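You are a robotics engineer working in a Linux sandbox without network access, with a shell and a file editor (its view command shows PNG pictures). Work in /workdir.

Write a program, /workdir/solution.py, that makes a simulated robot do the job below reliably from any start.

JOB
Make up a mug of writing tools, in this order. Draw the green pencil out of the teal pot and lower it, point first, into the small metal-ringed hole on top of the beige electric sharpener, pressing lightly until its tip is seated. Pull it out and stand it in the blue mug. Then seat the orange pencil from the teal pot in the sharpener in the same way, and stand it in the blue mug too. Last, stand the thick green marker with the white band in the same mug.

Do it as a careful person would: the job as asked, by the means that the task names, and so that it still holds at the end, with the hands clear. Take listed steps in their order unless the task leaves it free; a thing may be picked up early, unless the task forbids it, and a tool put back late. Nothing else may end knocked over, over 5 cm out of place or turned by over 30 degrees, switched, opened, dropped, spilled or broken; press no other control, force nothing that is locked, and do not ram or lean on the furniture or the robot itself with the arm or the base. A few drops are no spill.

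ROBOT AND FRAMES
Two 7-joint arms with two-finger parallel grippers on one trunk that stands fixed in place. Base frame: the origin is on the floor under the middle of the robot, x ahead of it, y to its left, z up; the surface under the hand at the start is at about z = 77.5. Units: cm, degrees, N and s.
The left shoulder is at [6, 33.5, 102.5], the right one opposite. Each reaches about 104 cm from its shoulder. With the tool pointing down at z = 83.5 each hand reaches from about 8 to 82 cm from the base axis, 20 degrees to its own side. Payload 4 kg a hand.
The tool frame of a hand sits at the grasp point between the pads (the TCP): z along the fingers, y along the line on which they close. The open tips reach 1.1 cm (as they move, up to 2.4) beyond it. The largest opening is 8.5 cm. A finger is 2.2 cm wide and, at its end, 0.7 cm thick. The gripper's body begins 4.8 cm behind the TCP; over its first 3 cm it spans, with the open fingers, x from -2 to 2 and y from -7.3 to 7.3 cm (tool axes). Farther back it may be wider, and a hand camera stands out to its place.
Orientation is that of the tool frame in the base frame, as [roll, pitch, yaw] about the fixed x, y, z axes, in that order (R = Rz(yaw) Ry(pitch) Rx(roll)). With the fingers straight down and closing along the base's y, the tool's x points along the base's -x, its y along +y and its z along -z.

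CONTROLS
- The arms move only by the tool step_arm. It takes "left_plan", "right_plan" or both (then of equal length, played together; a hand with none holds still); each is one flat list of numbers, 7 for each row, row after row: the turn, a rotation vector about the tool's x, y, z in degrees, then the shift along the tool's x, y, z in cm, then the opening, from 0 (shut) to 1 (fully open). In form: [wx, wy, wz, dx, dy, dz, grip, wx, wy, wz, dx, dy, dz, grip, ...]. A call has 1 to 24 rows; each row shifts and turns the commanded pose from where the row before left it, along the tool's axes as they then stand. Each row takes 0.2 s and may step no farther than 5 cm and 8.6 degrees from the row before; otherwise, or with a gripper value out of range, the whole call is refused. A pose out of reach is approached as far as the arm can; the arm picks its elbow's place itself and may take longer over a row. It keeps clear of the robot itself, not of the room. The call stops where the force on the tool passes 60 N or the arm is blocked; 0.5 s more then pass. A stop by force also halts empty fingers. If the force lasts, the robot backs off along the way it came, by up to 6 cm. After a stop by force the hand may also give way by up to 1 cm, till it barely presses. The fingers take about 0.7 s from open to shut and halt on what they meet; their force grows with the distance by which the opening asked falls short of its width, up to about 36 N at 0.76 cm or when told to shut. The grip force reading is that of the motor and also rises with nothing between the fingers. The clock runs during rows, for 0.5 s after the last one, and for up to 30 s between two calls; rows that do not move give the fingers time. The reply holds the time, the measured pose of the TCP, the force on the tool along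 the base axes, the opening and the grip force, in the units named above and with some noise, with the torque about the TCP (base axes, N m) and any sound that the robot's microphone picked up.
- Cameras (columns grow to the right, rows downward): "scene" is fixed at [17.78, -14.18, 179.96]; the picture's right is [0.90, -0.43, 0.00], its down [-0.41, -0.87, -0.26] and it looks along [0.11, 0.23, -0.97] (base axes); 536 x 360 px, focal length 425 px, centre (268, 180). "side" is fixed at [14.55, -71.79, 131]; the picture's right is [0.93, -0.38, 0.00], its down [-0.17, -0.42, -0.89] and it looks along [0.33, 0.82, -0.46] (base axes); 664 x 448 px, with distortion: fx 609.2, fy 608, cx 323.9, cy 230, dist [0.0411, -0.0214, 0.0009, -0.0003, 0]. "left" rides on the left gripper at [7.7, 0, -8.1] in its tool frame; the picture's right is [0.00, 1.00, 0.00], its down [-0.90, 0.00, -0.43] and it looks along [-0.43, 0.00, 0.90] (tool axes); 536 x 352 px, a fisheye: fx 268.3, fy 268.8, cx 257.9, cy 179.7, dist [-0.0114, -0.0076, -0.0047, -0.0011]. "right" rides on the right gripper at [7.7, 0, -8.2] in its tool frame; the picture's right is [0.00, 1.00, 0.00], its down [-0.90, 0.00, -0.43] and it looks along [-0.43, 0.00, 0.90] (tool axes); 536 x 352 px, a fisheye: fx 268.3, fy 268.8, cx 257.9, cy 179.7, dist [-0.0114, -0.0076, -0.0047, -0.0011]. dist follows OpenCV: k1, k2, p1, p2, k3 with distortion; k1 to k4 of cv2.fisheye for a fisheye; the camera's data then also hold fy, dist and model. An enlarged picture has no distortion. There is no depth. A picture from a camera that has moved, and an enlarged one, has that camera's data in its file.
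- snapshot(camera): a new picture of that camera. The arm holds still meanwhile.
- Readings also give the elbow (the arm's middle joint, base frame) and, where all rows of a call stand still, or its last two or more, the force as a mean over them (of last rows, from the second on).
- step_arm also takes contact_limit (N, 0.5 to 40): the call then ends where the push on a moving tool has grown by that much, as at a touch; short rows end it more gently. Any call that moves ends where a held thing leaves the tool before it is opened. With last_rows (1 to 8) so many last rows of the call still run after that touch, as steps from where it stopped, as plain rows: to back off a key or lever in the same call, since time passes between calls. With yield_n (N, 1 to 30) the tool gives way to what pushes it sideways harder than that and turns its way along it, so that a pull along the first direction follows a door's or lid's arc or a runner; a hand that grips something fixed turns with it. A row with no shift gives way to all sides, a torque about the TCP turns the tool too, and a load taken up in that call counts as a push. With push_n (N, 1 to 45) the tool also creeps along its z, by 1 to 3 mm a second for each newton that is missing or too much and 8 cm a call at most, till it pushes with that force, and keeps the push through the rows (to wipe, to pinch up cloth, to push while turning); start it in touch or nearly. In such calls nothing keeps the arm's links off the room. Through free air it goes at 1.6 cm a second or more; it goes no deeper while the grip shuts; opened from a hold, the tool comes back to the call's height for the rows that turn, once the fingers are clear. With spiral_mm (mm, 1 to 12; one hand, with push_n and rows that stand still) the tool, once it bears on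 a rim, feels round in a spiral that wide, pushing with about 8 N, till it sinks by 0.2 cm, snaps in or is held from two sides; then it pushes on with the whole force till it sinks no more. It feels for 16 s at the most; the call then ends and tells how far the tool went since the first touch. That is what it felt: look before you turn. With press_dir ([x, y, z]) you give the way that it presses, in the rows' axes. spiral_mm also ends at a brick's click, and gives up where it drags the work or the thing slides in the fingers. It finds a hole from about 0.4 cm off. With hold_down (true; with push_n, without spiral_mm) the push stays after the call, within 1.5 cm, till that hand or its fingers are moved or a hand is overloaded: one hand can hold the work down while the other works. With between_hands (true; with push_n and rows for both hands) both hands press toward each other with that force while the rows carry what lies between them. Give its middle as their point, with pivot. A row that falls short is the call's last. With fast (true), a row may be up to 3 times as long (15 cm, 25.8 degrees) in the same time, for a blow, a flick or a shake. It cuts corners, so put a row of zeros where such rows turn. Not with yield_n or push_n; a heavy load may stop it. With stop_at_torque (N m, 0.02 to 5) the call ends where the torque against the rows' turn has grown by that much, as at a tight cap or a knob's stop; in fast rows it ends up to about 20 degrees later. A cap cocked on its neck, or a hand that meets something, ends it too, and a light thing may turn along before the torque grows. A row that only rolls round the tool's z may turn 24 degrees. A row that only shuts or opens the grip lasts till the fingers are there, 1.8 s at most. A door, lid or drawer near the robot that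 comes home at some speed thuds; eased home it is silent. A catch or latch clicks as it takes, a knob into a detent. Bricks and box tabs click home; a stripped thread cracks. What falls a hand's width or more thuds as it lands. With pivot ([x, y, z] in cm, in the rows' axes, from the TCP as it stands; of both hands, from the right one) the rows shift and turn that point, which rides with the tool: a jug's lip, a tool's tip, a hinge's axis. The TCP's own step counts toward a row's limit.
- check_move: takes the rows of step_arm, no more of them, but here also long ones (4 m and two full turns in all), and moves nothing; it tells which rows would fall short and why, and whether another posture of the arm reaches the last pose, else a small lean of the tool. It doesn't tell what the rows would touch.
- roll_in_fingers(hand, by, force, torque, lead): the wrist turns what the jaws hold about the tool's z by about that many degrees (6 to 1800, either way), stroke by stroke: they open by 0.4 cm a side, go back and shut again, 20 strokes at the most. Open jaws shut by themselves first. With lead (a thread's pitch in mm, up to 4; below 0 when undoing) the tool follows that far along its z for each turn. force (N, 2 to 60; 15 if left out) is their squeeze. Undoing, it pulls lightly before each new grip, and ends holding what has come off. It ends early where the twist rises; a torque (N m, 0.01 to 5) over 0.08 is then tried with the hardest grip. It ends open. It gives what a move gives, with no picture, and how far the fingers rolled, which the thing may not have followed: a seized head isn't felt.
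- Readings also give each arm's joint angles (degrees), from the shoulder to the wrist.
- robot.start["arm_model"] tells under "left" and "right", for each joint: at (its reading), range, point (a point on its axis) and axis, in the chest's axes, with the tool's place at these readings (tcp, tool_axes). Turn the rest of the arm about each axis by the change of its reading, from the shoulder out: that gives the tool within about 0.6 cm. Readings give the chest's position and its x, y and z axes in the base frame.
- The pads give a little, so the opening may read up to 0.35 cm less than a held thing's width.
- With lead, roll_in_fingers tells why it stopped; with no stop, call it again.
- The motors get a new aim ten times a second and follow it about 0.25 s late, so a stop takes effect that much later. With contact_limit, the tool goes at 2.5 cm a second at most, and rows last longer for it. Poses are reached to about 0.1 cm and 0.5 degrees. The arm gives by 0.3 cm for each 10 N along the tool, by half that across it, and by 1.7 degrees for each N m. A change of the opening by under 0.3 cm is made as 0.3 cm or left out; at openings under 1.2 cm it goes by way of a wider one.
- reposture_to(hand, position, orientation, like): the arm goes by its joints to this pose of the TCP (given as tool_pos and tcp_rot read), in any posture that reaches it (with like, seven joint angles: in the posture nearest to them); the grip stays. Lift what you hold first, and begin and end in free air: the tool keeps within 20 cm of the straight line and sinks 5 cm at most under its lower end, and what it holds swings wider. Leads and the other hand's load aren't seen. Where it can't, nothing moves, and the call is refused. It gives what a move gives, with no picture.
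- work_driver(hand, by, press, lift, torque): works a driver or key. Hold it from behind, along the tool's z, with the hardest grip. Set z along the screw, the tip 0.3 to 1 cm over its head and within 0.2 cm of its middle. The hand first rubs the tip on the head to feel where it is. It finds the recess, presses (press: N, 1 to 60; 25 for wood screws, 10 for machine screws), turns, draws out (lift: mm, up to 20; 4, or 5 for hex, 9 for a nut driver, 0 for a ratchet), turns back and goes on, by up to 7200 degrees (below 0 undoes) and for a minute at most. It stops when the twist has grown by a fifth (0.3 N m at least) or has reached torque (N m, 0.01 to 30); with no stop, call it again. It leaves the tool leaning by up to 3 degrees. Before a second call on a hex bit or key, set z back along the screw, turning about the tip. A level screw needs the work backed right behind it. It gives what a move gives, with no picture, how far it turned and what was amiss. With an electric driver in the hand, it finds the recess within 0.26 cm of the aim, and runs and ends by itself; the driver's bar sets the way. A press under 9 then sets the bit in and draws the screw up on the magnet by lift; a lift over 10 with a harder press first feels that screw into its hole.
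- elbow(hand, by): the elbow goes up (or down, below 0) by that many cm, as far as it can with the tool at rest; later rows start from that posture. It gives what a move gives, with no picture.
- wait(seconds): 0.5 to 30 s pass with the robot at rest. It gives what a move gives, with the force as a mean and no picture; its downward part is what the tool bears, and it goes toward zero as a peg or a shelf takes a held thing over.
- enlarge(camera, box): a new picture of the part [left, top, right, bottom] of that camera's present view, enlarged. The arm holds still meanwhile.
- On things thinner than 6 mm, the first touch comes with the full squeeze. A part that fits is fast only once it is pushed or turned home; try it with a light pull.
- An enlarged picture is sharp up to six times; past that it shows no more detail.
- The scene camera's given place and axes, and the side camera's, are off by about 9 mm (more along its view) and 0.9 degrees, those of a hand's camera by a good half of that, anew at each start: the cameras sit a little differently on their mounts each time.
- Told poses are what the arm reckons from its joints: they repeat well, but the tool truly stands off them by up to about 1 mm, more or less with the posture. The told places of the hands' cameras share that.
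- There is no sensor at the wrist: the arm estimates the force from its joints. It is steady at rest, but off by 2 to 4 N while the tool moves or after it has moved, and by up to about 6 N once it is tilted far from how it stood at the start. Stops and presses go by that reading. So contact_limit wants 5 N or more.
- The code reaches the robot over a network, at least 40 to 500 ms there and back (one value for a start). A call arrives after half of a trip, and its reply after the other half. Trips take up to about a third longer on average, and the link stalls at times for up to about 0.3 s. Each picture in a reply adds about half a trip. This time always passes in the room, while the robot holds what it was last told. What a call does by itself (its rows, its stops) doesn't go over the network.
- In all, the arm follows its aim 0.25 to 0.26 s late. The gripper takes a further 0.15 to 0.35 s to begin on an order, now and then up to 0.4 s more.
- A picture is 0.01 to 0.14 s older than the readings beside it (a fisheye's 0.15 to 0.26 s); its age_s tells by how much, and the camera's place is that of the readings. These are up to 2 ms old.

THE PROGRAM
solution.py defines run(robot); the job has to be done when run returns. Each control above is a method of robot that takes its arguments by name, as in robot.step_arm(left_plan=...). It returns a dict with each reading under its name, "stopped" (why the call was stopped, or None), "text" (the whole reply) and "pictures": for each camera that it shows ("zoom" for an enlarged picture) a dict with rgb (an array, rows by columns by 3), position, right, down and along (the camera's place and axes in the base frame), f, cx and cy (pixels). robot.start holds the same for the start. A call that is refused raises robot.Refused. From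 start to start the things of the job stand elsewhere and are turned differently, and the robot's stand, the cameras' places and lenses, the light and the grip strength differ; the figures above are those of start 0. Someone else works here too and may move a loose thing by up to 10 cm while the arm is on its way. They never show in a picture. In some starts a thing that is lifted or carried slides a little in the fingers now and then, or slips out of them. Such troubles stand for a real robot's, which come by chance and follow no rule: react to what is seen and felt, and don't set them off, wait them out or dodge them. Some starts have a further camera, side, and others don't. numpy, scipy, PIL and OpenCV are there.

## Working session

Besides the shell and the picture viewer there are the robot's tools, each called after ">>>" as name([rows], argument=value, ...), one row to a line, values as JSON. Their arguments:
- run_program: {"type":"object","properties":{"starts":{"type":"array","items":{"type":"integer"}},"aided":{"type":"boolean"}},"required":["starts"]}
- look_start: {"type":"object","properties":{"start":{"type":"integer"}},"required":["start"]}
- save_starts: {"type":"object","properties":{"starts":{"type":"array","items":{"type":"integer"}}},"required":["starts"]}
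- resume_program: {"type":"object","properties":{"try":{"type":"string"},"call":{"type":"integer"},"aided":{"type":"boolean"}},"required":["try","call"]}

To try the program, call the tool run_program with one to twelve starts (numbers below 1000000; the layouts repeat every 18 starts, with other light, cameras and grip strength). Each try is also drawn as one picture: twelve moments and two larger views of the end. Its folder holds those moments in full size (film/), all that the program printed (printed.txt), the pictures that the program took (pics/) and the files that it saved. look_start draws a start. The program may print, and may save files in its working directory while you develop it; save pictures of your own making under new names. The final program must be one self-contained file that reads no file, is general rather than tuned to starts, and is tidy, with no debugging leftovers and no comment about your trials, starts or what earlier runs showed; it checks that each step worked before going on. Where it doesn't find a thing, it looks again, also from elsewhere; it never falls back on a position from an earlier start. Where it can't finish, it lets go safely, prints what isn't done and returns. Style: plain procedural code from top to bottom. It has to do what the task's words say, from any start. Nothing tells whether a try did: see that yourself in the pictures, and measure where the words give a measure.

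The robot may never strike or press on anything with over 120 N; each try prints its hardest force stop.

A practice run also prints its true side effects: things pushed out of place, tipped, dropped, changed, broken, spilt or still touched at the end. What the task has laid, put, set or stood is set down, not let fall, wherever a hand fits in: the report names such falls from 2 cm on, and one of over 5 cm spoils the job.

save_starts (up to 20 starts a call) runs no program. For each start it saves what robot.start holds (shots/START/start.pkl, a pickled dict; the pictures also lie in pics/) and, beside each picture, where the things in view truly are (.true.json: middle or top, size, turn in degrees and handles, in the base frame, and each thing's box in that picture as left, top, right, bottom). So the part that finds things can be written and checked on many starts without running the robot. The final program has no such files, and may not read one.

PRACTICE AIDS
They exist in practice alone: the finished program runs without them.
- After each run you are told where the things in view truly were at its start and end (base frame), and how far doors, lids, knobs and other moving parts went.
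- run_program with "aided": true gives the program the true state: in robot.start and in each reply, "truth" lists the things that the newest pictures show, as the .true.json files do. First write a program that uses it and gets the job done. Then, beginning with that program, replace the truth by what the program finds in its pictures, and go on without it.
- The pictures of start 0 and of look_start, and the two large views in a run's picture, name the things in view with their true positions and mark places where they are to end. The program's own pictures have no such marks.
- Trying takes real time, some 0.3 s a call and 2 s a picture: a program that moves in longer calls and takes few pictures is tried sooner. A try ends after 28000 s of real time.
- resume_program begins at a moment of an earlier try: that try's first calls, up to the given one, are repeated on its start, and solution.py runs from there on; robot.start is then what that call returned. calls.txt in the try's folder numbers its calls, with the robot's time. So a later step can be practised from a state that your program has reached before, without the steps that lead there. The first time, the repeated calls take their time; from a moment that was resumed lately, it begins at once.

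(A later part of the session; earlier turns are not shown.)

```bash
cd /workdir && cat src/40_vision.py
```

```text
# ---------------------------------------------------------------- reading pictures

def project(view, points):
    offset = np.asarray(points, float) - view["position"]
    depth = np.maximum(offset @ view["along"], 1e-3)
    x, y = offset @ view["right"] / depth, offset @ view["down"] / depth
    radius = np.hypot(x, y) + 1e-9
    scale = 1.0
    if view.get("model") == "fisheye":
        t = np.arctan(radius)
        scale = t * np.polyval([*view["dist"][::-1], 1.0], t * t) / radius
    return np.stack([view["cx"] + view["f"] * x * scale,
                     view["cy"] + view.get("fy", view["f"]) * y * scale], -1)


def sight_line(view, pixel):
    return unit(view["along"] + view["right"] * (pixel[0] - view["cx"]) / view["f"]
                + view["down"] * (pixel[1] - view["cy"]) / view["f"])


def sample(view, image, points):
    """The image's values where the points appear; NaN outside the picture."""
    pixels = project(view, points)
    values = map_coordinates(image, pixels.reshape(-1, 2).T[::-1], order=1, cval=np.nan)
    return values.reshape(pixels.shape[:-1])


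def mean_seen(values, least=0.3):
    """Mean over the last axis of the values that are in the picture; 0 where too few are."""
    seen = np.isfinite(values).sum(-1)
    return np.nansum(values, -1) / np.maximum(seen, 1) * (seen >= least * values.shape[-1])


def with_colours(picture, desk_colour):
    logs = np.log(cv2.GaussianBlur(picture["rgb"].astype(np.float32), (0, 0), 1.0) + 6)
    return dict(picture, redness=logs[..., 0] - logs[..., 1] - np.float32(desk_colour[0]),
                blueness=logs[..., 2] - logs[..., 1] - np.float32(desk_colour[1]))


def colour_mask(view, colour):
    mask = np.ones_like(view["redness"])
    for image, (low, high) in zip((view["redness"], view["blueness"]), COLOURS[colour]):
        mask *= np.clip(0.5 + np.minimum(image - low, high - image) / 0.08, 0, 1)
    return mask


def level_grid(centre, half, step):
    ticks = np.arange(-half, half + step / 2, step)
    x, y = np.meshgrid(ticks, ticks)
    return centre + np.stack([x, y, np.zeros_like(x)], -1)


def best_on_grid(score, centre, half, steps):
    """The level point near centre with the highest score, searched coarse to fine."""
    for step in steps:
        grid = level_grid(centre, half, step).reshape(-1, 3)
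        scores = score(grid)
        centre, half = grid[np.argmax(scores)], 1.5 * step
    return centre, float(scores.max())


def find_cup(cup, view, around, reach):
    """The centre of the pot's or the mug's rim and how well it fits, or None."""
    paint = colour_mask(view, cup["colour"])
    edge = np.clip((view["blueness"] - 0.11) / 0.2, 0, 1) * (view["redness"] < 0.05)
    radius, rim = cup["radius"], cup["rim"]
    turns = np.arange(0.0, 360.0, 10.0)
    front, back = np.cos(np.radians(turns)) > 0.4, np.cos(np.radians(turns)) < 0.1

    def score(centres):
        to_camera = view["position"] - centres
        spokes = heading(np.degrees(np.arctan2(to_camera[:, 1], to_camera[:, 0]))[:, None] + turns)

        def circle(image, r, below=0.0, part=slice(None)):
            return sample(view, image, centres[:, None] + r * spokes[:, part] - below * UP)

        wall = sum(mean_seen(circle(paint, radius, below, front)) for below in (0.5, 3.0)) / 2
        outside = mean_seen(circle(paint, radius + 0.6, 0.0, back))
        if cup is POT:
            return mean_seen(circle(paint, radius - 0.25)) + wall / 2 - outside - mean_seen(
                circle(paint, radius + 1.5, 0.0, back))
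        lip = np.maximum(circle(edge, radius - 0.05), circle(edge, radius + 0.1))
        inside = np.maximum(circle(edge, radius - 0.35), circle(edge, radius - 0.9))
        return mean_seen(lip - inside, 0.4) + wall / 3 - outside / 2

    centre, best = best_on_grid(score, at_height(around, rim), reach, (0.25, 0.07))
    return (centre, best) if best > 0.45 else None


def find_ring(view, around, reach):
    """The centre of the sharpener's grey ring, or None."""
    grey = np.clip(view["blueness"], -0.1, 0.25)
    spokes = heading(np.arange(0.0, 360.0, 7.5))

    def score(centres):
        def circle(r):
            return sample(view, grey, centres[:, None] + r * spokes)

        edge = RING_WIDTH / 2
        ring = (circle(RING_RADIUS - edge / 2) + circle(RING_RADIUS + edge / 2)) / 2
        beside = np.maximum(circle(RING_RADIUS - 2 * edge), circle(RING_RADIUS + 2 * edge))
        return mean_seen(np.clip(ring - beside, -0.08, 0.08), 0.6) / 0.08

    centre, best = best_on_grid(score, at_height(around, RING_HEIGHT), reach, (0.2, 0.05))
    if best < 0.35:
        return None
    radii = np.arange(0.5, 1.85, 0.02)
    for _ in range(3):
        profile = sample(view, grey, centre + radii[None, :, None] * spokes[:, None])
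        inside = np.abs(radii - RING_RADIUS) < RING_WIDTH / 4
        level = np.median(profile[:, inside], axis=1, keepdims=True)
        housing = np.median(profile[:, radii > 1.65], axis=1, keepdims=True)
        usable = (level - housing)[:, 0] > 0.04
        if usable.sum() < len(spokes) / 2:
            return None
        on_ring = np.clip((profile - housing) / (level - housing + 1e-6), 0, 1)[usable]
        outer = RING_RADIUS + 0.02 * on_ring[:, radii > RING_RADIUS].sum(1)
        inner = RING_RADIUS - 0.02 * on_ring[:, radii < RING_RADIUS].sum(1)
        along = spokes[usable, :2]
        stretch = np.column_stack([along[:, 0] ** 2 - along[:, 1] ** 2, along[:, 0] * along[:, 1]])
        fit = least_squares(lambda p: along @ p[:2] + p[2] + stretch @ p[3:] - (outer + inner) / 2,
                            [0, 0, RING_RADIUS, 0, 0], loss="cauchy", f_scale=0.02)
        centre = centre + [*fit.x[:2], 0.0]
    return centre, best


def disc(radius):
    return cv2.getStructuringElement(cv2.MORPH_ELLIPSE, (2 * int(radius) + 1,) * 2)


def eraser_pixels(view, around):
    size = 0.7 * view["f"] / apart(view["position"], around)
    mask = cv2.morphologyEx((colour_mask(view, "pink") > 0.5).astype(np.uint8), cv2.MORPH_OPEN, disc(0.2 * size))
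    _, _, stats, centres = cv2.connectedComponentsWithStats(mask)
    return [centre for (_, _, width, height, area), centre in zip(stats[1:], centres[1:])
            if 0.3 * size ** 2 < area and max(width, height) < 2.3 * size]


def find_erasers(views, around, slack):
    """Erasers near a point that several views agree on: (place, {view number: pixel}) each."""
    pixels = [eraser_pixels(view, around) for view in views]
    found = []
    for i, j in itertools.combinations(range(len(views)), 2):
        for a, b in itertools.product(pixels[i], pixels[j]):
            point, misses = closest_to_lines([views[i]["position"], views[j]["position"]],
                                             [sight_line(views[i], a), sight_line(views[j], b)])
            if misses.max() > slack or apart(point[:2], around[:2]) > 11 or abs(point[2] - around[2]) > 7:
                continue
            seen = {}
            for k, view in enumerate(views):
                limit = 2 * slack * view["f"] / apart(view["position"], point)
                near = min(pixels[k], key=lambda p: apart(p, project(view, point)), default=None)
                if near is not None and apart(near, project(view, point)) < limit:
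                    seen[k] = tuple(near)
            if len(seen) >= max(2, len(views) - 2):
                point, misses = closest_to_lines([views[k]["position"] for k in seen],
                                                 [sight_line(views[k], p) for k, p in seen.items()])
                found.append((misses.mean() / slack - len(seen), point, seen))
    erasers, used = [], set()
    for _, point, seen in sorted(found, key=lambda f: f[0]):
        if not used & set(seen.items()):
            erasers.append((point, seen))
            used |= set(seen.items())
    return erasers


def remounted(view, error):
    """The view of a hand camera that sits off its told place by a shift and a turn in tool axes."""
    turn = Rotation.from_rotvec(view["tool"] @ error[3:], degrees=True)
    return dict(view, position=view["position"] + view["tool"] @ error[:3],
                **{axis: turn.apply(view[axis]) for axis in ("right", "down", "along")})


def fit_mount(views, erasers):
    """The mount error that makes the views agree on the erasers, and the misfit that is left."""
    def misses(error):
        moved = [remounted(view, error) for view in views]
        return np.concatenate([
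            closest_to_lines([moved[k]["position"] for k in seen],
                             [sight_line(moved[k], p) for k, p in seen.items()])[1]
            for _, seen in erasers])

    fit = least_squares(lambda e: np.r_[misses(e) / 0.06, e / 0.4], np.zeros(6), loss="soft_l1")
    return fit.x, float(np.median(misses(fit.x)))


def trace_rod(thing, view, rod, stretch, slack):
    """Finds a rod's paint beside where it is expected.

    stretch is the part to look at, measured from the tip; slack is how far aside each end of
    that part may lie. Gives points on the seen centre line: (first paint, last paint).
    """
    tip, up = rod
    across = unit(np.cross(up, tip - view["position"]))
    step, radius = 0.04, thing["radius"]
    along = np.arange(stretch[0], stretch[1], 0.1)
    half = int((max(slack) + 2.5 * radius) / step)
    aside = step * np.arange(-half, half + 1)
    strip = np.nan_to_num(sample(view, colour_mask(view, thing["colour"]),
                                 tip + along[:, None, None] * up + aside[None, :, None] * across))

    offsets = step * np.arange(-int(2 * radius / step), int(2 * radius / step) + 1)
    core, flank = np.abs(offsets) < 0.8 * radius, np.abs(offsets) > 1.35 * radius
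    ridge = cv2.filter2D(strip, -1, (core / core.sum() - flank / flank.sum())[None])
    share = (along - along[0]) / (along[-1] - along[0])
    ends = np.array(list(itertools.product(*(np.arange(-s, s + 0.01, 0.12) for s in slack))))
    lines = ends[:, :1] * (1 - share) + ends[:, 1:] * share
    rows = np.arange(len(along))
    line = lines[np.argmax(ridge[rows, np.rint(lines / step).astype(int) + half].sum(1))]

    for _ in range(2):
        band = strip * (np.abs(aside - line[:, None]) < 1.7 * radius)
        width = band.sum(1) * step
        painted = (width > radius) & (ridge[rows, np.rint(line / step).astype(int).clip(-half, half) + half] > 0.3)
        if painted.sum() < 25:
            return None
        middle = band[painted] @ aside / band[painted].sum(1)
        fit = least_squares(lambda p: np.polyval(p, along[painted]) - middle,
                            np.polyfit(along, line, 1), loss="cauchy", f_scale=0.03)
        line = np.polyval(fit.x, along)
    solid = np.flatnonzero(np.convolve(painted, np.ones(7), "valid") == 7)
    if len(solid) == 0:
        return None
    return [tip + along[i] * up + line[i] * across for i in (solid[0], solid[-1] + 6)]


def line_from_traces(traces, guess):
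    """The line that several (view, trace) pairs show: its point nearest to the guessed tip, and its direction."""
    normals = np.array([unit(np.cross(a - view["position"], b - view["position"])) for view, (a, b) in traces])
    up = np.linalg.svd(normals)[2][-1]
    up = up * np.sign(up @ guess[1])
    levels = [normal @ view["position"] for normal, (view, _) in zip(normals, traces)]
    return np.linalg.lstsq(np.vstack([normals, up]), [*levels, up @ guess[0]], rcond=None)[0], up


def along_line(line, view, point):
    """How far along the line the camera's sight line through the point passes it."""
    sight = unit(point - view["position"])
    return float((closest_to_lines([line[0], point], [line[1], sight])[0] - line[0]) @ line[1])


def refined(thing, views, guess, stretch):
    """The rod as its paint shows it in several views, if that agrees with the guess; else the guess."""
    traces = [(view, trace_rod(thing, view, guess, stretch, (0.6, 0.4))) for view in views]
    traces = [(view, trace) for view, trace in traces if trace]
    if len(traces) < 2:
        return guess
    rod = line_from_traces(traces, guess)
    agrees = apart(ends(thing, rod)[1], ends(thing, guess)[1]) < 0.5 and angle_between(rod[1], guess[1]) < 6
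    return rod if agrees else guess


def find_standing(thing, views, erasers):
    """The rod of the pencil of this colour that hangs from one of the erasers, or None."""
    masks = [colour_mask(view, thing["colour"]) for view in views]
    ups = level_grid(UP, 1.0, 0.04).reshape(-1, 3)
    ups /= np.linalg.norm(ups, axis=1, keepdims=True)
    best, guess = 0.6, None
    for eraser in erasers:
        points = eraser - ups[:, None] * np.arange(2.5, 7.5, 0.5)[:, None]
        scores = [mean_seen(sample(view, mask, points)) for view, mask in zip(views, masks)]
        scores = np.average(np.sort(scores, axis=0), axis=0, weights=[0.2] + [1.0] * (len(views) - 1))
        if scores.max() > best:
            best, up = scores.max(), unit(ups[scores > scores.max() - 0.02].mean(0))
            guess = (eraser - (thing["length"] - 0.3) * up, up)
    return guess and refined(thing, views, guess, (9.5, 16.0))


def marker_stands_in(cup, views):
    """Whether the views agree on something thick and green that sticks out of the cup."""
    points = np.vstack([level_grid(at_height(world[cup["name"]], cup["floor"] + z), 6.0, 0.25).reshape(-1, 3)
                        for z in (9.8, 10.6, 11.4)])
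    spokes = 0.8 * MARKER["radius"] * heading(np.arange(0.0, 360.0, 30.0))[:, :2]
    scores = [mean_seen(sample(view, colour_mask(view, MARKER["colour"]),
                               points[:, None] + spokes @ np.array([view["right"], view["down"]])))
              for view in views]
    return np.mean(scores, axis=0).max() > 0.72


def is_painted(thing, along):
    return np.any([(along > a) & (along < b) for a, b in thing["paint"]], axis=0)


def find_lying(thing, view, around, reach):
    """The middle of a rod that lies on the desk and the direction away from its tip, or None."""
    step, radius, length = 0.2, thing["radius"], thing["length"]
    grid = level_grid(at_height(around, DESK + radius), reach + length / 2, step)
    paint, pink = (np.nan_to_num(sample(view, cv2.blur(colour_mask(view, colour), (2, 2)), grid))
                   for colour in (thing["colour"], "pink"))
    if paint.sum() * step ** 2 < 3:
        return None
    kernel = level_grid(np.zeros(3), step * int(length / 2 / step + 6), step)
    best, found = 0.55, None
    for azimuth in np.arange(0.0, 360.0, 3.0):
        along = kernel @ heading(azimuth) + length / 2
        aside = np.abs(kernel @ heading(azimuth + 90))
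        on_rod, core = (along > 0) & (along < length), aside < 0.75 * radius
        painted = core & is_painted(thing, along)
        bare = core & ~painted & (along > -1) & (along < length + 1)
        flank = on_rod & (aside > 1.3 * radius) & (aside < 1.3 * radius + 0.6)
        score = cv2.filter2D(paint, -1, painted / painted.sum() - flank / flank.sum() - 0.5 * bare / bare.sum())
        if thing is not MARKER:
            eraser = core & on_rod & (along > length - 0.7)
            score += 0.2 * cv2.filter2D(pink, -1, eraser / eraser.sum())
        place = np.unravel_index(np.argmax(score), score.shape)
        if score[place] > best:
            best, found = score[place], (grid[place], heading(azimuth))
    return found


def find_loose(thing, views, around):
    """The rod of a thing near a point, however it lies or leans, or None.

    Lines are tried through pairs of points at which several views show thin streaks of its colour.
    """
    step, radius, length = 0.3, thing["radius"], thing["length"]
    streaks = [cv2.morphologyEx(colour_mask(view, thing["colour"]), cv2.MORPH_TOPHAT,
                                disc(2.5 * radius * view["f"] / apart(view["position"], around))) for view in views]
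    grid = np.vstack([level_grid(at_height(around, DESK + z), 18.0, step).reshape(-1, 3)
                      for z in np.arange(radius, 22.0, step)])
    votes = sum(sample(view, streak, grid) > 0.5 for view, streak in zip(views, streaks))
    cloud, odds = grid[votes > 1], 12.0 ** votes[votes > 1]
    if len(cloud) < 20:
        return None
    pinks = [colour_mask(view, "pink") for view in views]
    marks, along = np.arange(-1.5, length + 1.5, step), np.arange(-length - 1.5, length + 1.5, step)
    painted, eraser = is_painted(thing, marks), (marks > length - 0.8) & (marks < length) & (thing is not MARKER)
    best, guess = 0.72, None
    for a, b in np.random.default_rng(0).choice(cloud, (1500, 2), p=odds / odds.sum()):
        if not 2.5 < apart(a, b) < length:
            continue
        up, ridges, pink = unit(b - a), [], 0.0
        points = a + along[:, None] * up
        for view, streak, mask in zip(views, streaks, pinks):
            across = 1.8 * radius * unit(np.cross(up, a - view["position"]))
            left, middle, right = np.nan_to_num([sample(view, streak, points + side * across) for side in (-1, 0, 1)])
            ridges.append(middle - np.maximum(left, right))
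            pink = pink + np.nan_to_num(sample(view, mask, points))
        seen = np.sort(ridges, axis=0)[-3:].mean(0) * (points[:, 2] > DESK - 0.3)
        scores = np.correlate(seen, (painted - 0.5 * ~painted) / painted.sum()) + 0.02 * np.correlate(pink, eraser)
        if scores.max() > best:
            best, guess = scores.max(), (points[np.argmax(scores)] - marks[0] * up, up)
    return guess and refined(thing, views, guess, (0.0, length))
```

```bash
cd /workdir && cat src/50_looking.py
```

```text
# ---------------------------------------------------------------- looking round

def look(hand, points, margin):
    """An enlarged picture of the points and their surroundings, from where the hand is."""
    command("wait", seconds=0.5)
    (place, axes), camera = tool_pose(hand), arms[hand]["camera"]
    points = (np.atleast_2d(points) - place) @ axes
    pixels = project(camera, points)
    spare = margin * camera["f"] / np.linalg.norm(points - camera["position"], axis=1, keepdims=True)
    size = np.array(camera["rgb"].shape[1::-1])
    low = np.clip((pixels - spare).min(0), 0, size - 40)
    high = np.clip((pixels + spare).max(0), low + 40, size)
    picture = command("enlarge", camera=hand, box=[int(edge) for edge in (*low, *high)])["pictures"]["zoom"]
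    return remounted(with_colours(dict(picture, tool=axes), arms[hand]["desk_colour"]), arms[hand]["mount_error"])


def aiming_pose(hand, target, azimuth, tilt, distance):
    axes, camera = pointing(azimuth, tilt), arms[hand]["camera"]
    return target - axes @ (camera["position"] + distance * camera["along"]), axes


def look_at(target, turn, tilt, distance, margin):
    """A picture of the target, with the hand turned by about so much from the arm's direction."""
    choices = sorted(itertools.product(range(0, 50, 10), (0, -15, 15, -30, -50)), key=lambda c: c[0] + abs(c[1]) / 2)
    poses = [aiming_pose(HAND, target, arm_azimuth(target) + turn + aside, tilt + flatter, distance)
             for flatter, aside in choices]
    travel(HAND, [[raised(HAND, pose, held)] for pose in poses])
    if not held and arms[HAND]["opening"] < FULL_OPENING:
        set_opening(FULL_OPENING)
    return look(HAND, target, margin)


def lookouts_from(place):
    return sorted(LOOKOUTS, key=lambda spot: apart(spot[:2], place[:2]))


def search(find, first):
    """Looks over the desk, nearest lookout first, till a second and closer look confirms a find."""
    lookouts = [at_height(first, DESK + 5.0)] + lookouts_from(first)
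    for (turn, tilt), spot in itertools.product(((40, -10), (90, 5)), lookouts):
        try:
            found = find(look_at(spot, turn, tilt, 40.0, 19.0), spot, 17.0)
            found = found and find(look_at(found[0], turn + 20, tilt, 32.0, 11.0), found[0], 3.0)
        except Setback:
            check_grip()
            continue
        if found:
            return found
    return None


def search_for_cup(cup, first):
    found = search(lambda *where: find_cup(cup, *where), first)
    if not found:
        raise NotFound(f"the {cup['name']} is not to be seen")
    world[cup["name"]] = found[0]


def search_for_ring(first):
    found = search(find_ring, first)
    if not found:
        raise NotFound("the sharpener is not to be seen")
    world["ring"] = found[0]


def views_round(cup, stations, tolerance):
    """Pictures of a cup from several sides, all taken while it stood in one place."""
    for _ in range(4):
        views, centres = [], []
        for station in stations:
            views.append(look_at(world[cup["name"]] + 4.0 * UP, *station, 10.0))
            found = find_cup(cup, views[-1], world[cup["name"]], 3.0)
            if not found or (centres and apart(found[0], centres[0]) > tolerance):
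                search_for_cup(cup, world[cup["name"]])
                break
            centres.append(found[0])
        else:
            world[cup["name"]] = np.mean(centres, axis=0)
            return views
    raise Setback(f"the {cup['name']} does not keep still")


def calibrate_camera():
    """Finds how the working hand's camera sits on its mount, from the erasers in the pot."""
    for turn in (0, 12, 24):
        arms[HAND]["mount_error"] = np.zeros(6)
        stations = [(20 + turn, -8, 28.0), (25 + turn, 25, 20.0), (60 + turn, 5, 32.0),
                    (100 + turn, 25, 22.0), (110, -8, 22.0)]
        views, error = views_round(POT, stations, 3.5), np.zeros(6)
        for slack in (1.0, 0.4, 0.2):
            erasers = find_erasers([remounted(view, error) for view in views], world["pot"] + 7.5 * UP, slack)
            if len(erasers) < 3:
                break
            error, misfit = fit_mount(views, erasers)
        else:
            if misfit < 0.06:
                arms[HAND]["mount_error"] = error
                return
    raise Setback("the hand's camera could not be calibrated")


def inspect(cup, turn=0):
    """Looks at a cup from three sides and notes the pencils in it; gives the views and their erasers."""
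    widest = np.interp(apart(world[cup["name"]][:2], arms[HAND]["shoulder"][:2]), [55.0, 82.0], [102.0, 55.0])
    turns = np.linspace(15.0, widest, 3) + turn
    views = views_round(cup, list(zip(turns, (22, 14, 22), (27.0,) * 3)), 1.2)
    centre, other = world[cup["name"]], world["pot" if cup is MUG else "mug"]
    erasers = [point for point, _ in find_erasers(views, centre + 7.5 * UP, 0.25)]
    pencils = []
    for top in (point - centre for point in erasers if apart(point[:2], centre[:2]) < apart(point[:2], other[:2])):
        on_rim = heading(azimuth_of(top)) * (cup["bore"] - PENCIL["radius"])
        pencils.append((top + unit(on_rim - top) * PENCIL["length"], top + 0.3 * UP))
    world["pencils"][cup["name"]] = pencils
    return views, erasers


def find_in_cup(thing, cup, views, erasers):
    """Whether the thing stands in the cup, and its rod if it is a pencil."""
    if thing is MARKER:
        return cup is MUG and marker_stands_in(cup, views), None
    rod = find_standing(thing, views, erasers)
    inside = rod is not None and apart(rod[0][:2], world[cup["name"]][:2]) < cup["radius"] + 1.0
    return inside and rod[0][2] < cup["floor"] + 2.0, rod


def missing_from_mug():
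    sight = inspect(MUG)
    return [thing for thing in JOB if not find_in_cup(thing, MUG, *sight)[0]]


def measure_loose(thing, spot):
    """The rod of a thing near the spot as views from four sides show it, or None."""
    spot, views = at_height(spot, DESK + 6.0), []
    for turn, tilt in ((-10, 15), (25, -20), (70, 15), (120, 5)):
        with contextlib.suppress(Setback):
            views.append(look_at(spot, turn, tilt, 36.0, 17.0))
    return find_loose(thing, views, spot) if len(views) > 2 else None


def search_desk(thing, near):
    """The rod of a thing that is in neither cup, or None."""
    found = search(lambda *where: find_lying(thing, *where), near)
    if not found:
        return next(filter(None, (measure_loose(thing, spot) for spot in [near] + lookouts_from(near)[:3])), None)
    undisturbed = thing is MARKER and not world["tried"]
    return (None if undisturbed else measure_loose(thing, found[0])) or lying_at(thing, *found)


def locate(thing, cups, near):
    """Where the thing is: the cup that it stands in (None if in neither) and its rod."""
    for turn in (0, 18):
        for cup in cups:
            inside, rod = find_in_cup(thing, cup, *inspect(cup, turn))
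            if inside:
                return cup, rod
        rod = search_desk(thing, near)
        if rod:
            return None, rod
        cups = (MUG, POT)
    raise NotFound(f"the {thing['name']} is not to be seen")
```

```bash
cd /workdir && cat src/60_steps.py
```

```text
# ---------------------------------------------------------------- picking up

def held_rod():
    return in_room(held["rod"], tool_pose())


def gripping(thing):
    return -0.4 < link["readings"][HAND + "_width"] - 2 * thing["radius"] < 0.3


def check_grip():
    if held and not gripping(held["thing"]):
        raise Setback(f"the {held['thing']['name']} left the fingers")


def seen_aside(thing, rod, stretch):
    """How far beside the given rod the hand's camera sees the thing; infinite if it does not."""
    view = look(HAND, [rod[0] + along * rod[1] for along in stretch], 2.5)
    trace = trace_rod(thing, view, rod, stretch, (1.0, 1.0))
    if not trace:
        return np.inf, view, None
    return max(np.linalg.norm(np.cross(point - rod[0], rod[1])) for point in trace), view, trace


def grip_is_unchanged():
    """Whether the hand's camera sees the held thing where it is believed to be."""
    thing, rod = held["thing"], held_rod()
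    aside, _, trace = seen_aside(thing, rod, (-2.0, 7.0))
    check_grip()
    return aside < 0.5 and abs((trace[0] - rod[0]) @ rod[1] - thing["paint"][0][0]) < 1.0


def close_on(thing, rod, stretch):
    """Shuts the fingers and makes sure that the right thing is between them."""
    opening = arms[HAND]["opening"]
    set_opening(0.0)
    tip, up = (v * [1, 0, 1] for v in in_tool(rod, tool_pose()))
    grip = (tip, unit(up))
    if seen_aside(thing, in_room(grip, tool_pose()), stretch)[0] > 0.9 or not gripping(thing):
        set_opening(opening)
        move_to(shifted(tool_pose(), 3.0 * UP - 4.0 * tool_pose()[1][:, 2]), 1.0)
        raise Setback(f"the fingers missed the {thing['name']}")
    held.update(thing=thing, rod=grip)
    forget_pencil(ends(thing, rod)[1])
    world["travel_height"] = TRAVEL_HEIGHT


def draw_out(thing, rod):
    """Takes a standing pencil by its upper end and draws it out along its own line."""
    tip, up = rod
    top = tip + thing["length"] * up
    others = [pencil for pencil in standing_pencils() if apart(pencil[1], top) > 0.8]
    plans = []
    for turn, opening in itertools.product(range(10, 141, 10), (3.6, 2.4)):
        axes = turn_onto(UP, up) @ pointing(arm_azimuth(top) + turn, STANDING_SLANT)
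        grasp = (tip + STANDING_GRIP * up, axes)
        plan = [shifted(grasp, 3.0 * up - 5.0 * axes[:, 2]), grasp, shifted(grasp, 12.0 * up)]
        balls = swept(hand_balls(opening), plan[:1] + path_through(plan, 1.5))
        gap = min(gap_to_pencils(balls, others), gap_to_furniture(balls), 1.2)
        plans.append((gap + 0.2 * opening - 0.003 * abs(turn - 55), opening, plan))
    plans.sort(key=lambda entry: -entry[0])
    set_opening(plans[0][1])
    plans = [plan for _, opening, plan in plans if opening == plans[0][1]]
    _, grasp, lifted = plans[travel(HAND, plans)]

    aside, view, _ = seen_aside(thing, rod, (10.0, thing["length"]))
    eraser = top - 0.3 * up
    misses = [np.linalg.norm(np.cross(sight_line(view, pixel), eraser - view["position"]))
              for pixel in eraser_pixels(view, eraser)]
    if aside > 0.5 or min(misses, default=np.inf) > 0.5:
        raise Setback(f"the {thing['name']} is not where it was")
    move_to(grasp, 0.5, contact_limit=6)
    close_on(thing, rod, (9.0, 13.5))
    move_to(lifted, 1.5)


def lying_plan(rod, grip):
    grasp = lying_grasp(rod, *grip)
    return [shifted(grasp, 6.0 * UP), grasp, shifted(grasp, 1.5 * UP)]


def lying_grips(thing, rod, opening):
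    """Grips (distance from the tip, slant) that have room on a lying rod, best first.

    The working grip comes first where it fits; with any other the rod has to be laid out afresh.
    """
    working, grips = (LYING_GRIP, LYING_SLANT), []
    pencils = [pencil for pencil in standing_pencils() if apart(pencil[1], ends(thing, rod)[1]) > 0.8]
    others = itertools.product(np.arange(2.2, thing["length"] - 1.4, 1.5), (90, -90, 65, -65, 45, -45, 115, -115))
    for grip in [working, *others]:
        plan = lying_plan(rod, grip)
        place, axes = plan[1]
        balls = swept(hand_balls(opening), plan)
        gap, back = min(gap_to_pencils(balls, pencils), gap_to_cups(balls), 1.5), min(gap_to_machines(balls), 1.5)
        if gap < -0.5 or axes[2, 2] > -0.6 or (grip is working and back < -0.5):
            continue
        failures = sum(apart(place, other) < 2.0 for other in world["tried"])
        score = gap + 0.4 * back - 2.0 * axes[2, 2] - 0.03 * abs(grip[0] - thing["length"] / 2)
        grips.append((score + 5.0 * (grip is working) - 2.0 * failures, grip))
    return [grip for _, grip in sorted(grips, key=lambda entry: -entry[0])]


def look_again(thing, rod):
    """The lying rod as it is seen from close by."""
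    if max(end[2] for end in ends(thing, rod)) > DESK + thing["radius"] + 1.0:
        if seen_aside(thing, rod, (0.0, thing["length"]))[0] < 0.7:
            return rod
    else:
        middle = np.mean(ends(thing, rod), axis=0)
        found = find_lying(thing, look(HAND, ends(thing, rod), 3.0), middle, 2.0)
        if found and apart(found[0], middle) < 1.0 and abs(found[1] @ rod[1]) > 0.99:
            return lying_at(thing, found[0], found[1] * np.sign(found[1] @ rod[1]))
    raise Setback(f"the {thing['name']} is not where it was")


def take_lying(thing, rod):
    """Picks up a rod that lies on the desk or on other things; tells whether the grip is fit for work."""
    opening = 2 * thing["radius"] + 2.6
    set_opening(opening)
    grips = lying_grips(thing, rod, opening)
    plans = [lying_plan(rod, grip) for grip in grips]
    number = travel(HAND, [[raised(HAND, plan[0]), *plan] for plan in plans])
    grip, (over, grasp, _) = grips[number], plans[number]
    world["tried"].append(grasp[0])
    move_to(over, 1.0, contact_limit=8)
    rod = look_again(thing, rod)
    move_to(shifted(lying_grasp(rod, *grip), 1.0 * UP), 0.5, contact_limit=6)
    if feel_along(UP * (-1.0 if thing is MARKER else -1.8), 0.12):
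        move_to(shifted(tool_pose(), 0.15 * UP))
    close_on(thing, rod, (0.0, thing["length"]))
    world["tried"].clear()
    fit = grip == (LYING_GRIP, LYING_SLANT)
    move_to(shifted(tool_pose(), 1.5 * (UP + fit * rod[1])), 0.7)
    return fit


def release(away):
    opening = 2 * held["thing"]["radius"] + 1.6
    held.clear()
    set_opening(opening)
    move_to(away, 1.0)


def lay_down():
    """Lays the held rod on another, free part of the desk, turned to suit the working grip; gives the place."""
    thing, (tip, up), plans = held["thing"], held["rod"], []
    taken_from = np.mean(ends(thing, held_rod()), axis=0)
    for x, y, azimuth in itertools.product((45.0, 49.0, 53.0), range(-16, 17, 8), (90, 115, 140, 165)):
        middle = np.array([x, world["pot"][1] + y, DESK + thing["radius"]])
        rod = lying_at(thing, middle, heading(azimuth))
        axes, next_plan = level_axes(up, rod[1]), lying_plan(rod, ())
        place = rod[0] - axes @ tip
        down = (at_height(place, max(place[2], DESK + 0.1 + fingertip_drop(axes))), axes)
        if apart(middle[:2], taken_from[:2]) > 3.0 and within_arms_length(HAND, [shifted(next_plan[0], 22.0 * UP)]):
            balls = np.vstack([swept(hand_balls(4.0), [down, *next_plan]), rod_balls(thing, rod)])
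            gap = min(gap_to_pencils(balls, standing_pencils()), gap_to_furniture(balls))
            plans.append((gap, [shifted(down, 4.0 * UP), down]))
    plans = [plan for _, plan in sorted(plans, key=lambda entry: -entry[0])]
    over, down = plans[travel(HAND, plans)]
    feel_along(down[0] - tool_pose()[0], 0.3)
    middle = np.mean(ends(thing, held_rod()), axis=0)
    release(over)
    return middle


# ---------------------------------------------------------------- the sharpener

def measure_at_ring():
    """Measures the held rod and the ring together, with both hands' cameras."""
    thing, guess = held["thing"], held_rod()
    points = [world["ring"], guess[0], guess[0] + 10.0 * guess[1]]
    views = [look(hand, points, 3.0) for hand in (HAND, EYE)]
    check_grip()
    rings = [find_ring(view, world["ring"], 3.0) for view in views]
    if not all(rings):
        search_for_ring(world["ring"])
        raise Setback("the sharpener's ring was not in view")
    world["ring"] = rings[0][0]
    views[1] = dict(views[1], position=views[1]["position"] + rings[0][0] - rings[1][0])
    for slack in ((0.6, 0.6), (4.0, 1.5)):
        traces = [(view, trace_rod(thing, view, guess, (-2.5, 10.5), slack)) for view in views]
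        if all(trace and apart(*trace) > 5.0 for _, trace in traces):
            line = line_from_traces(traces, guess)
            first_paint = along_line(line, views[1], traces[1][1][0])
            held["rod"] = in_tool((line[0] + (first_paint - thing["paint"][0][0]) * line[1], line[1]), tool_pose())
            return
    raise Setback(f"the {thing['name']} could not be measured in the fingers")


def go_to_sharpener():
    """Holds the rod upright over the ring, with the other camera watching from the side; gives the azimuth."""
    ring = world["ring"]
    azimuths = [arm_azimuth(ring) + turn for turn in (35, 45, 25, 55)]
    plans = [[holding_pose(held["rod"], (ring + height * UP - back * heading(azimuth), UP), azimuth)
              for height, back in ((5.0, 2.5), (-SEAT_DEPTH, 0.0))] for azimuth in azimuths]
    azimuth = azimuths[travel(HAND, plans)]
    travel(EYE, [[aiming_pose(EYE, ring + 5.0 * UP, azimuth - across, 35.0, 33.0)] for across in (88, 80, 96)])
    measure_at_ring()
    return azimuth


def line_up(azimuth):
    """Brings the tip to just over the middle of the hole."""
    move_to(holding_pose(held["rod"], (world["ring"] + 1.5 * UP, UP), azimuth), 1.0, contact_limit=6)
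    for _ in range(3):
        measure_at_ring()
        goal = at_height(world["ring"], SHARPENER_TOP + 0.7)
        if apart(held_rod()[0][:2], goal[:2]) < 0.06 and held_rod()[0][2] < goal[2] + 0.3:
            return
        if angle_between(held_rod()[1], UP) > 0.8:
            move_to(holding_pose(held["rod"], (goal, UP), azimuth), 0.3)
        for _ in range(4):
            miss = goal - held_rod()[0]
            if np.linalg.norm(miss[:2]) < 0.03 and abs(miss[2]) < 0.2:
                break
            move_to(shifted(tool_pose(), miss), 0.3)


def press_home():
    """Lowers the pencil into the hole and presses lightly; tells whether it met its seat."""
    if feel_along(-1.5 * UP, 0.1) or feel_along((SHARPENER_TOP - SEAT_DEPTH + 0.8 - held_rod()[0][2]) * UP, 0.3):
        return False
    unloaded = upward_force()
    for _ in range(12):
        follow(HAND, straight_path(tool_pose(), shifted(tool_pose(), -0.2 * UP), 0.08))
        if upward_force() - unloaded > SEAT_FORCE:
            return upward_force(1.5) - unloaded > SEAT_FORCE / 2
    return False


def seat_in_sharpener():
    azimuth = go_to_sharpener()
    for _ in range(6):
        line_up(azimuth)
        pressed = press_home()
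        lowest, before = tool_pose(), held["rod"]
        move_to(shifted(lowest, (SHARPENER_TOP + 2.0 - held_rod()[0][2]) * UP), 0.8)
        measure_at_ring()
        depth = SHARPENER_TOP - max(in_room(rod, lowest)[0][2] for rod in (before, held["rod"]))
        if pressed and depth > SEAT_DEPTH - 0.6:
            return
    raise Setback(f"the {held['thing']['name']} did not go home in the sharpener")


# ---------------------------------------------------------------- standing things in a cup

def standing_plans(thing, grip, cup, kept_free=None):
    """Ways to stand a rod in a cup, best first, and the room that the best one needs.

    A plan's poses are: high up, just over the rim, down on the floor, and drawn back.
    """
    centre, depth = world[cup["name"]], cup["rim"] - cup["floor"]
    off_centre = cup["bore"] - thing["radius"] - 0.3 - depth * np.tan(np.radians(LEAN_IN_CUP))
    hand, load = hand_balls(2 * thing["radius"] + 1.6), rod_balls(thing, grip)
    pencils, plans = standing_pencils(), []
    for turn, side in itertools.product([*range(10, 141, 13), -25, -40, -55], range(-180, 180, 18)):
        azimuth = arm_azimuth(centre) + turn
        lean = azimuth + 180 + side
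        rod = (at_height(centre, cup["floor"]) + off_centre * heading(lean), leaning(lean, LEAN_IN_CUP))
        down = holding_pose(grip, rod, azimuth)
        over, away = shifted(down, (depth + 2.5) * UP), shifted(down, 7.0 * rod[1] - 3.0 * down[1][:, 2])
        highs = [shifted(over, (world["travel_height"] - cup["rim"] - 2.0) * UP - back * heading(azimuth))
                 for back in (0.0, 8.0)]
        high = next((pose for pose in highs if within_arms_length(HAND, [pose, over, down, away])), None)
        if high is None:
            continue
        plan = [high, over, down, away]
        path = [(a[0] + share * (b[0] - a[0]), down[1]) for a, b in zip(plan, plan[1:])
                for share in np.linspace(0.2, 1, 5)]
        hands, loads = swept(hand, path), swept(load, path[:10])
        gaps = [gap_to_pencils(hands, pencils), gap_to_furniture(hands) + 0.5, 2 * gap_to_pencils(loads, pencils) + 1]
        if kept_free is not None:
            gaps.append(gap_to_pencils(kept_free, [ends(thing, rod)]) + 0.5)
        score = np.minimum(gaps, 2.5).sum() + 2 * min(*gaps, 2.5) - 0.004 * (abs(turn - 50) + abs(side))
        plans.append((score - (turn < 0), plan, np.vstack([hands, loads])))
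    if not plans:
        raise Setback(f"the {cup['name']} is out of reach")
    plans.sort(key=lambda entry: -entry[0])
    return [plan for _, plan, _ in plans], plans[0][2]


def room_for_marker():
    lying = (np.array([0.0, 0.0, DESK + MARKER["radius"]]), heading(0.0))
    return standing_plans(MARKER, in_tool(lying, lying_grasp(lying)), MUG)[1]


def cup_shift(cup):
    """How far the cup is seen from where it was; a cup that has gone is looked for."""
    centre = world[cup["name"]]
    found = find_cup(cup, look(HAND, centre, 8.0), centre, 3.0)
    if not found or apart(found[0], centre) > 1.5:
        return None
    world[cup["name"]] = found[0]
    return found[0] - centre


def stand_in(cup):
    """Lowers the held rod to the cup's floor, leaning against the rim, and lets go."""
    park(EYE)
    thing = held["thing"]
    kept_free = room_for_marker() if cup is MUG and thing is not MARKER else None
    plans, _ = standing_plans(thing, held["rod"], cup, kept_free)
    _, over, down, away = plans[travel(HAND, plans)]
    if not grip_is_unchanged():
        go_to_sharpener()
        raise Setback(f"the {thing['name']} slid in the fingers")
    move_to(over, 1.5, contact_limit=8)
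    shift = cup_shift(cup)
    if shift is None:
        search_for_cup(cup, world[cup["name"]])
        raise Setback(f"the {cup['name']} is not where it was")
    over, down, away = (shifted(pose, shift) for pose in (over, down, away))
    move_to(over, 1.0)
    if not feel_along(down[0] + 1.0 * UP - tool_pose()[0], 0.5, 8.0):
        feel_along(down[0] - 0.1 * UP - tool_pose()[0], 0.15)
    check_grip()
    if held_rod()[0][2] > cup["floor"] + 1.2 or cup_shift(cup) is None:
        move_to(over, 1.0)
        raise Setback(f"the {thing['name']} did not get down into the {cup['name']}")
    release(away)


# ---------------------------------------------------------------- the job

def begin(robot):
    start = robot.start
    link.update(robot=robot, readings=dict(start))
    world.update(pencils={}, tried=[], travel_height=TRAVEL_HEIGHT)
    held.clear()
    for hand in (HAND, EYE):
        (place, axes), picture, model = tool_pose(hand), start["pictures"][hand], start["arm_model"][hand]
        joints = np.array(model["point"])
        camera = dict(picture, position=axes.T @ (picture["position"] - place),
                      **{axis: axes.T @ picture[axis] for axis in ("right", "down", "along")})
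        plain, desk = with_colours(picture, (0.0, 0.0)), level_grid(at_height(place, DESK), 12.0, 0.5)
        arms[hand] = {
            "opening": FULL_OPENING, "camera": camera, "mount_error": np.zeros(6),
            "desk_colour": [np.nanmedian(sample(picture, plain[name], desk)) for name in ("redness", "blueness")],
            "shoulder": start["chest position"] + joints[1] @ np.array(start["chest axes"]),
            "length": apart(joints[1], joints[3]) + apart(joints[3], joints[5]),
            "hand_length": apart(joints[5], model["tcp"]),
        }


def survey():
    park(EYE)
    search_for_cup(POT, tool_pose()[0])
    calibrate_camera()
    search_for_ring(np.array([BACK_ROW_X + 8.0, 0.0, DESK]))
    search_for_cup(MUG, world["pot"] + 25.0 * heading(90.0))


def bring_to_mug(thing, seated, cups):
    """Works on one thing, first sought in these cups, till it is seen standing in the mug or hope is gone."""
    near, lost = world["pot"], 0
    for _ in range(16):
        try:
            if not held:
                park(EYE)
                cup, rod = locate(thing, cups, near)
                if cup is MUG and thing in seated:
                    return True
                if angle_between(rod[1], UP) < 40.0:
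                    draw_out(thing, rod)
                elif not take_lying(thing, rod):
                    cups, near = [], lay_down()
                    continue
            if thing not in seated:
                seat_in_sharpener()
                seated.append(thing)
            stand_in(MUG)
            cups, near = [MUG], world["mug"]
        except Setback as setback:
            print(f"{thing['name']}: {setback}")
            lost += isinstance(setback, NotFound)
            if held and not gripping(thing):
                cups, near = [POT, MUG], held_rod()[0]
                world["travel_height"] = SHARPENER_TOP - SEAT_DEPTH + PENCIL["length"] + 1.5
                held.clear()
            if lost > 1:
                break
    return False


def persist(step, tries=3):
    """Tries a step till it goes through; tells whether it did."""
    for _ in range(tries):
        try:
            step()
            return True
        except Setback as setback:
            print(setback)
    return False


def clear_away():
    """Puts down what is still in the hand and takes both hands out of the way."""
    park(EYE)
    if held and gripping(held["thing"]):
        lay_down()
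    held.clear()
    park(HAND)


def run(robot):
    begin(robot)
    to_do, seated = list(JOB), [MARKER]
    if persist(survey):
        while to_do and bring_to_mug(to_do[0], seated, [POT]):
            to_do.pop(0)
    if not to_do:
        persist(lambda: to_do.extend(missing_from_mug()))
        to_do = [thing for thing in to_do if not bring_to_mug(thing, seated, [MUG, POT])]
    persist(clear_away)
    for thing in to_do:
        print(f"Not done: the {thing['name']} is not " + ("in the mug." if thing in seated else "sharpened or in the mug."))
    if not to_do:
        print("Both pencils were seated in the sharpener, and all three things stand in the mug.")
```

```bash
cd /workdir && cat t10.py ed.py rep.py src/90_dev.py src/95_inject.py
```

```text
from dv import *
import glob,re
class R: start=pickle.load(open('shots/0/start.pkl','rb'))
begin(R); m=R.start['arm_model']['right']; J=np.array(m['point']); print(apart(J[1],J[3]),apart(J[3],J[5]))
def wrist_angles(hand,pose):
    arm,(place,axes)=arms[hand],pose
    reach=place-arm["hand_length"]*axes[:,2]-arm["shoulder"]
    d=np.linalg.norm(reach)
    bend=np.arccos(min(d/arm["length"],1.0))
    side=unit(np.cross(UP,reach))
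    forearm=Rotation.from_rotvec(bend*side).apply(reach)
    x,y,_=axes.T@forearm
    return angle_between(forearm,axes[:,2]),np.degrees(np.arctan2(y,x))
rows=[]
for d in sorted(glob.glob('runs/00[78]*')+glob.glob('runs/011*')):
    V=pickle.load(open(d+'/views.pkl','rb')); L=open(d+'/dev.txt').read().split('\n'); last=None; ctx=''
    for l in L:
        mm=re.search(r'mv r .*?t\d+ \[([^\]]*)\]',l)
        if mm: last=np.array(mm.group(1).split(),int)
        if re.match(r'\s*(stand_in|take_lying|draw_out|inspect|go_to_sh|search|calib)',l): ctx=l.split()[0]
        mm=re.search(r' look (\d+) right',l)
        if mm and last is not None:
            p=wrist_angles(HAND,V[int(mm.group(1))][3]); rows.append((d[-9:],ctx,last,p))
A=np.array([[*r[2],*r[3]] for r in rows]); ok=(abs(A[:,2])<15)&(A[:,5]>0)
w=lambda a:(a+180)%360-180
for s in (1,-1):
    e=w(A[ok,6]-s*A[ok,8]); print(s,np.percentile(e,[1,10,50,90,99]), np.percentile(w(e+180),[1,10,50,90,99]))
print(np.percentile(A[ok,5]-A[ok,7],[1,10,50,90,99]))
seen=set()
for r in rows:
    if r[1] in('stand_in','take_lying') and (r[2][5]<40 or abs(r[2][6])>140) : print(r[0],r[1],r[2],np.round(r[3]))
def sub(name,old,new,count=1):
    p=f'/workdir/src/{name}.py';s=open(p).read()
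    assert s.count(old)>=1,(name,old[:60]);assert count!=1 or s.count(old)==1,('many',old[:60])
    open(p,'w').write(s.replace(old,new))
def between(name,a,b,new):
    p=f'/workdir/src/{name}.py';s=open(p).read()
    i=s.index(a);j=s.index(b,i) if b else len(s)
    open(p,'w').write(s[:i]+new+s[j:])
import sys,glob,re,os
for d in sorted(glob.glob(f'/workdir/runs/{sys.argv[1]}*')):
    if not os.path.exists(d+'/dev.txt'):
        print('==',d.split('/')[-1],open(d+'/printed.txt').read().strip().replace('\n',' / ')[:900]);continue
    L=open(d+'/dev.txt').read().split('\n')
    print('==',d.split('/')[-1],'looks',sum(' look ' in l for l in L),'unreach',sum('unreachable' in l for l in L),'presses',sum('-> press_home' in l for l in L),'|',open(d+'/printed.txt').read().strip().split('\n')[-1][:70])
    for i,l in enumerate(L):
        s=l.strip()
        if ('!!' in l and '!!' not in L[i-1] and 'test drop' not in l) or 'INJECTED' in l or 'Traceback' in l or 'press_home False' in l or '## repos' in l or s.startswith('-> search_desk') or s.startswith('-> lay_down') or s.startswith('-> take_lying'): print('  ',i+1,s[:170])


import time, functools, pickle, traceback
np.set_printoptions(precision=2, suppress=True, linewidth=200)
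_log = open("dev.txt", "w"); _views = []; _depth = [0]; _calls = [0]
def _p(*a): print("  " * _depth[0], *a, file=_log, flush=True)
def _short(x):
    if isinstance(x, dict): return x.get("name", "view")
    if isinstance(x, (list, tuple)): return "[" + " ".join(_short(y) for y in x[:4]) + "]" if len(x) < 6 else f"<{len(x)}>"
    if isinstance(x, np.ndarray): return str(x) if x.size < 7 else "M"
    if isinstance(x, float): return f"{x:.2f}"
    return "fn" if callable(x) else str(x)
def _wrap(name, deep=True):
    f = globals()[name]
    @functools.wraps(f)
    def g(*a, **k):
        if deep: _p(name, *map(_short, a)); _depth[0] += 1
        try:
            r = f(*a, **k)
        except Exception as e:
            _p("!!", name, repr(e)); raise
        finally:
            if deep: _depth[0] -= 1
        if r is not None or not deep: _p("->", name, _short(r))
        if name == "measure_at_ring": _p("   grip", held["rod"][0], np.degrees(held["rod"][1]), "tip-ring", held_rod()[0] - world["ring"], "ring", world["ring"])
        if name == "inspect": _p("   pencils", world[a[0]["name"]], [np.round(t, 1) for _, t in world["pencils"][a[0]["name"]]])
        return r
    globals()[name] = g
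for _n in ("search_for_cup search_for_ring calibrate_camera inspect locate draw_out take_lying measure_at_ring go_to_sharpener "
           "line_up press_home seat_in_sharpener stand_in bring_to_mug close_on lay_down search_desk look_again").split(): _wrap(_n)
for _n in "find_cup find_ring find_lying fit_mount find_standing marker_stands_in missing_from_mug measure_loose lying_grips upward_force grip_is_unchanged seen_aside cup_shift".split(): _wrap(_n, False)
_look, _follow, _reach, _run = look, follow, in_reach, run
def look(hand, points, margin):
    v = _look(hand, points, margin)
    _views.append((hand, {k: x for k, x in v.items() if k not in ("redness", "blueness")}, arms[hand]["desk_colour"], tool_pose(), dict(held), {k: x for k, x in world.items()}))
    _p("look", len(_views) - 1, hand); return v
def follow(hand, path, **k):
    s = _follow(hand, path, **k); r = link["readings"]; P, Q = tool_pose(hand)
    extra = [l for l in r["text"].split("\n") if "heard" in l]
    _p("mv", hand[0], len(path), P, f"az{azimuth_of(Q[:, 2]):.0f} t{angle_between(Q[:, 2], -UP):.0f}", np.round(r[hand + "_joint angles"]).astype(int), "w", r[hand + "_width"], "t", r["clock"], s or "", *extra)
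    return s
_command = command
def command(name, **k):
    r = _command(name, **k)
    if name in ("elbow", "reposture_to"): _p("##", name, np.round(r["right_joint angles"]).astype(int), r["right_elbow"], r["right_tool_pos"], "t", r["clock"], r["stopped"])
    return r
def in_reach(hand, path):
    ok = _reach(hand, path)
    if not ok: _p("unreachable", hand, path[-1][0])
    return ok
def run(robot):
    try: _run(robot)
    except Exception: _p(traceback.format_exc()); raise
    finally: pickle.dump(_views, open("views.pkl", "wb"))


import random
_rng = random.Random(); _drops = [0]; _follow2, _begin, _lay = follow, begin, lay_down
_truth = {}; _quiet = [False]
def begin(robot):
    _begin(robot); _rng.seed(int(robot.start["pictures"]["scene"]["rgb"].sum()) + SEED)
def lay_down():
    _quiet[0] = True
    try: return _lay()
    finally: _quiet[0] = False
def follow(hand, path, **k):
    if hand == HAND and held and not k and len(path) > 12 and _drops[0] < MOST and not _quiet[0] and _rng.random() < CHANCE:
        xs = [i for i in range(1, len(path) - 3) if path[i][0][2] > 97 and XLO < path[i][0][0] < XHI]
        if xs:
            i = _rng.choice(xs); _drops[0] += 1
            rows = rows_along(hand, path[:i + 3]); rows[i:, 6] = 0.35
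            for f in range(0, len(rows), 24): command("step_arm", right_plan=rows[f:f + 24].ravel().tolist())
            set_opening(0.0); command("wait", seconds=2.0)
            _p("INJECTED DROP", held["thing"]["name"], path[i][0])
            return "test drop"
    return _follow2(hand, path, **k)
SEED, MOST, CHANCE, XLO, XHI = 3, 4, 0.4, 0, 55
```

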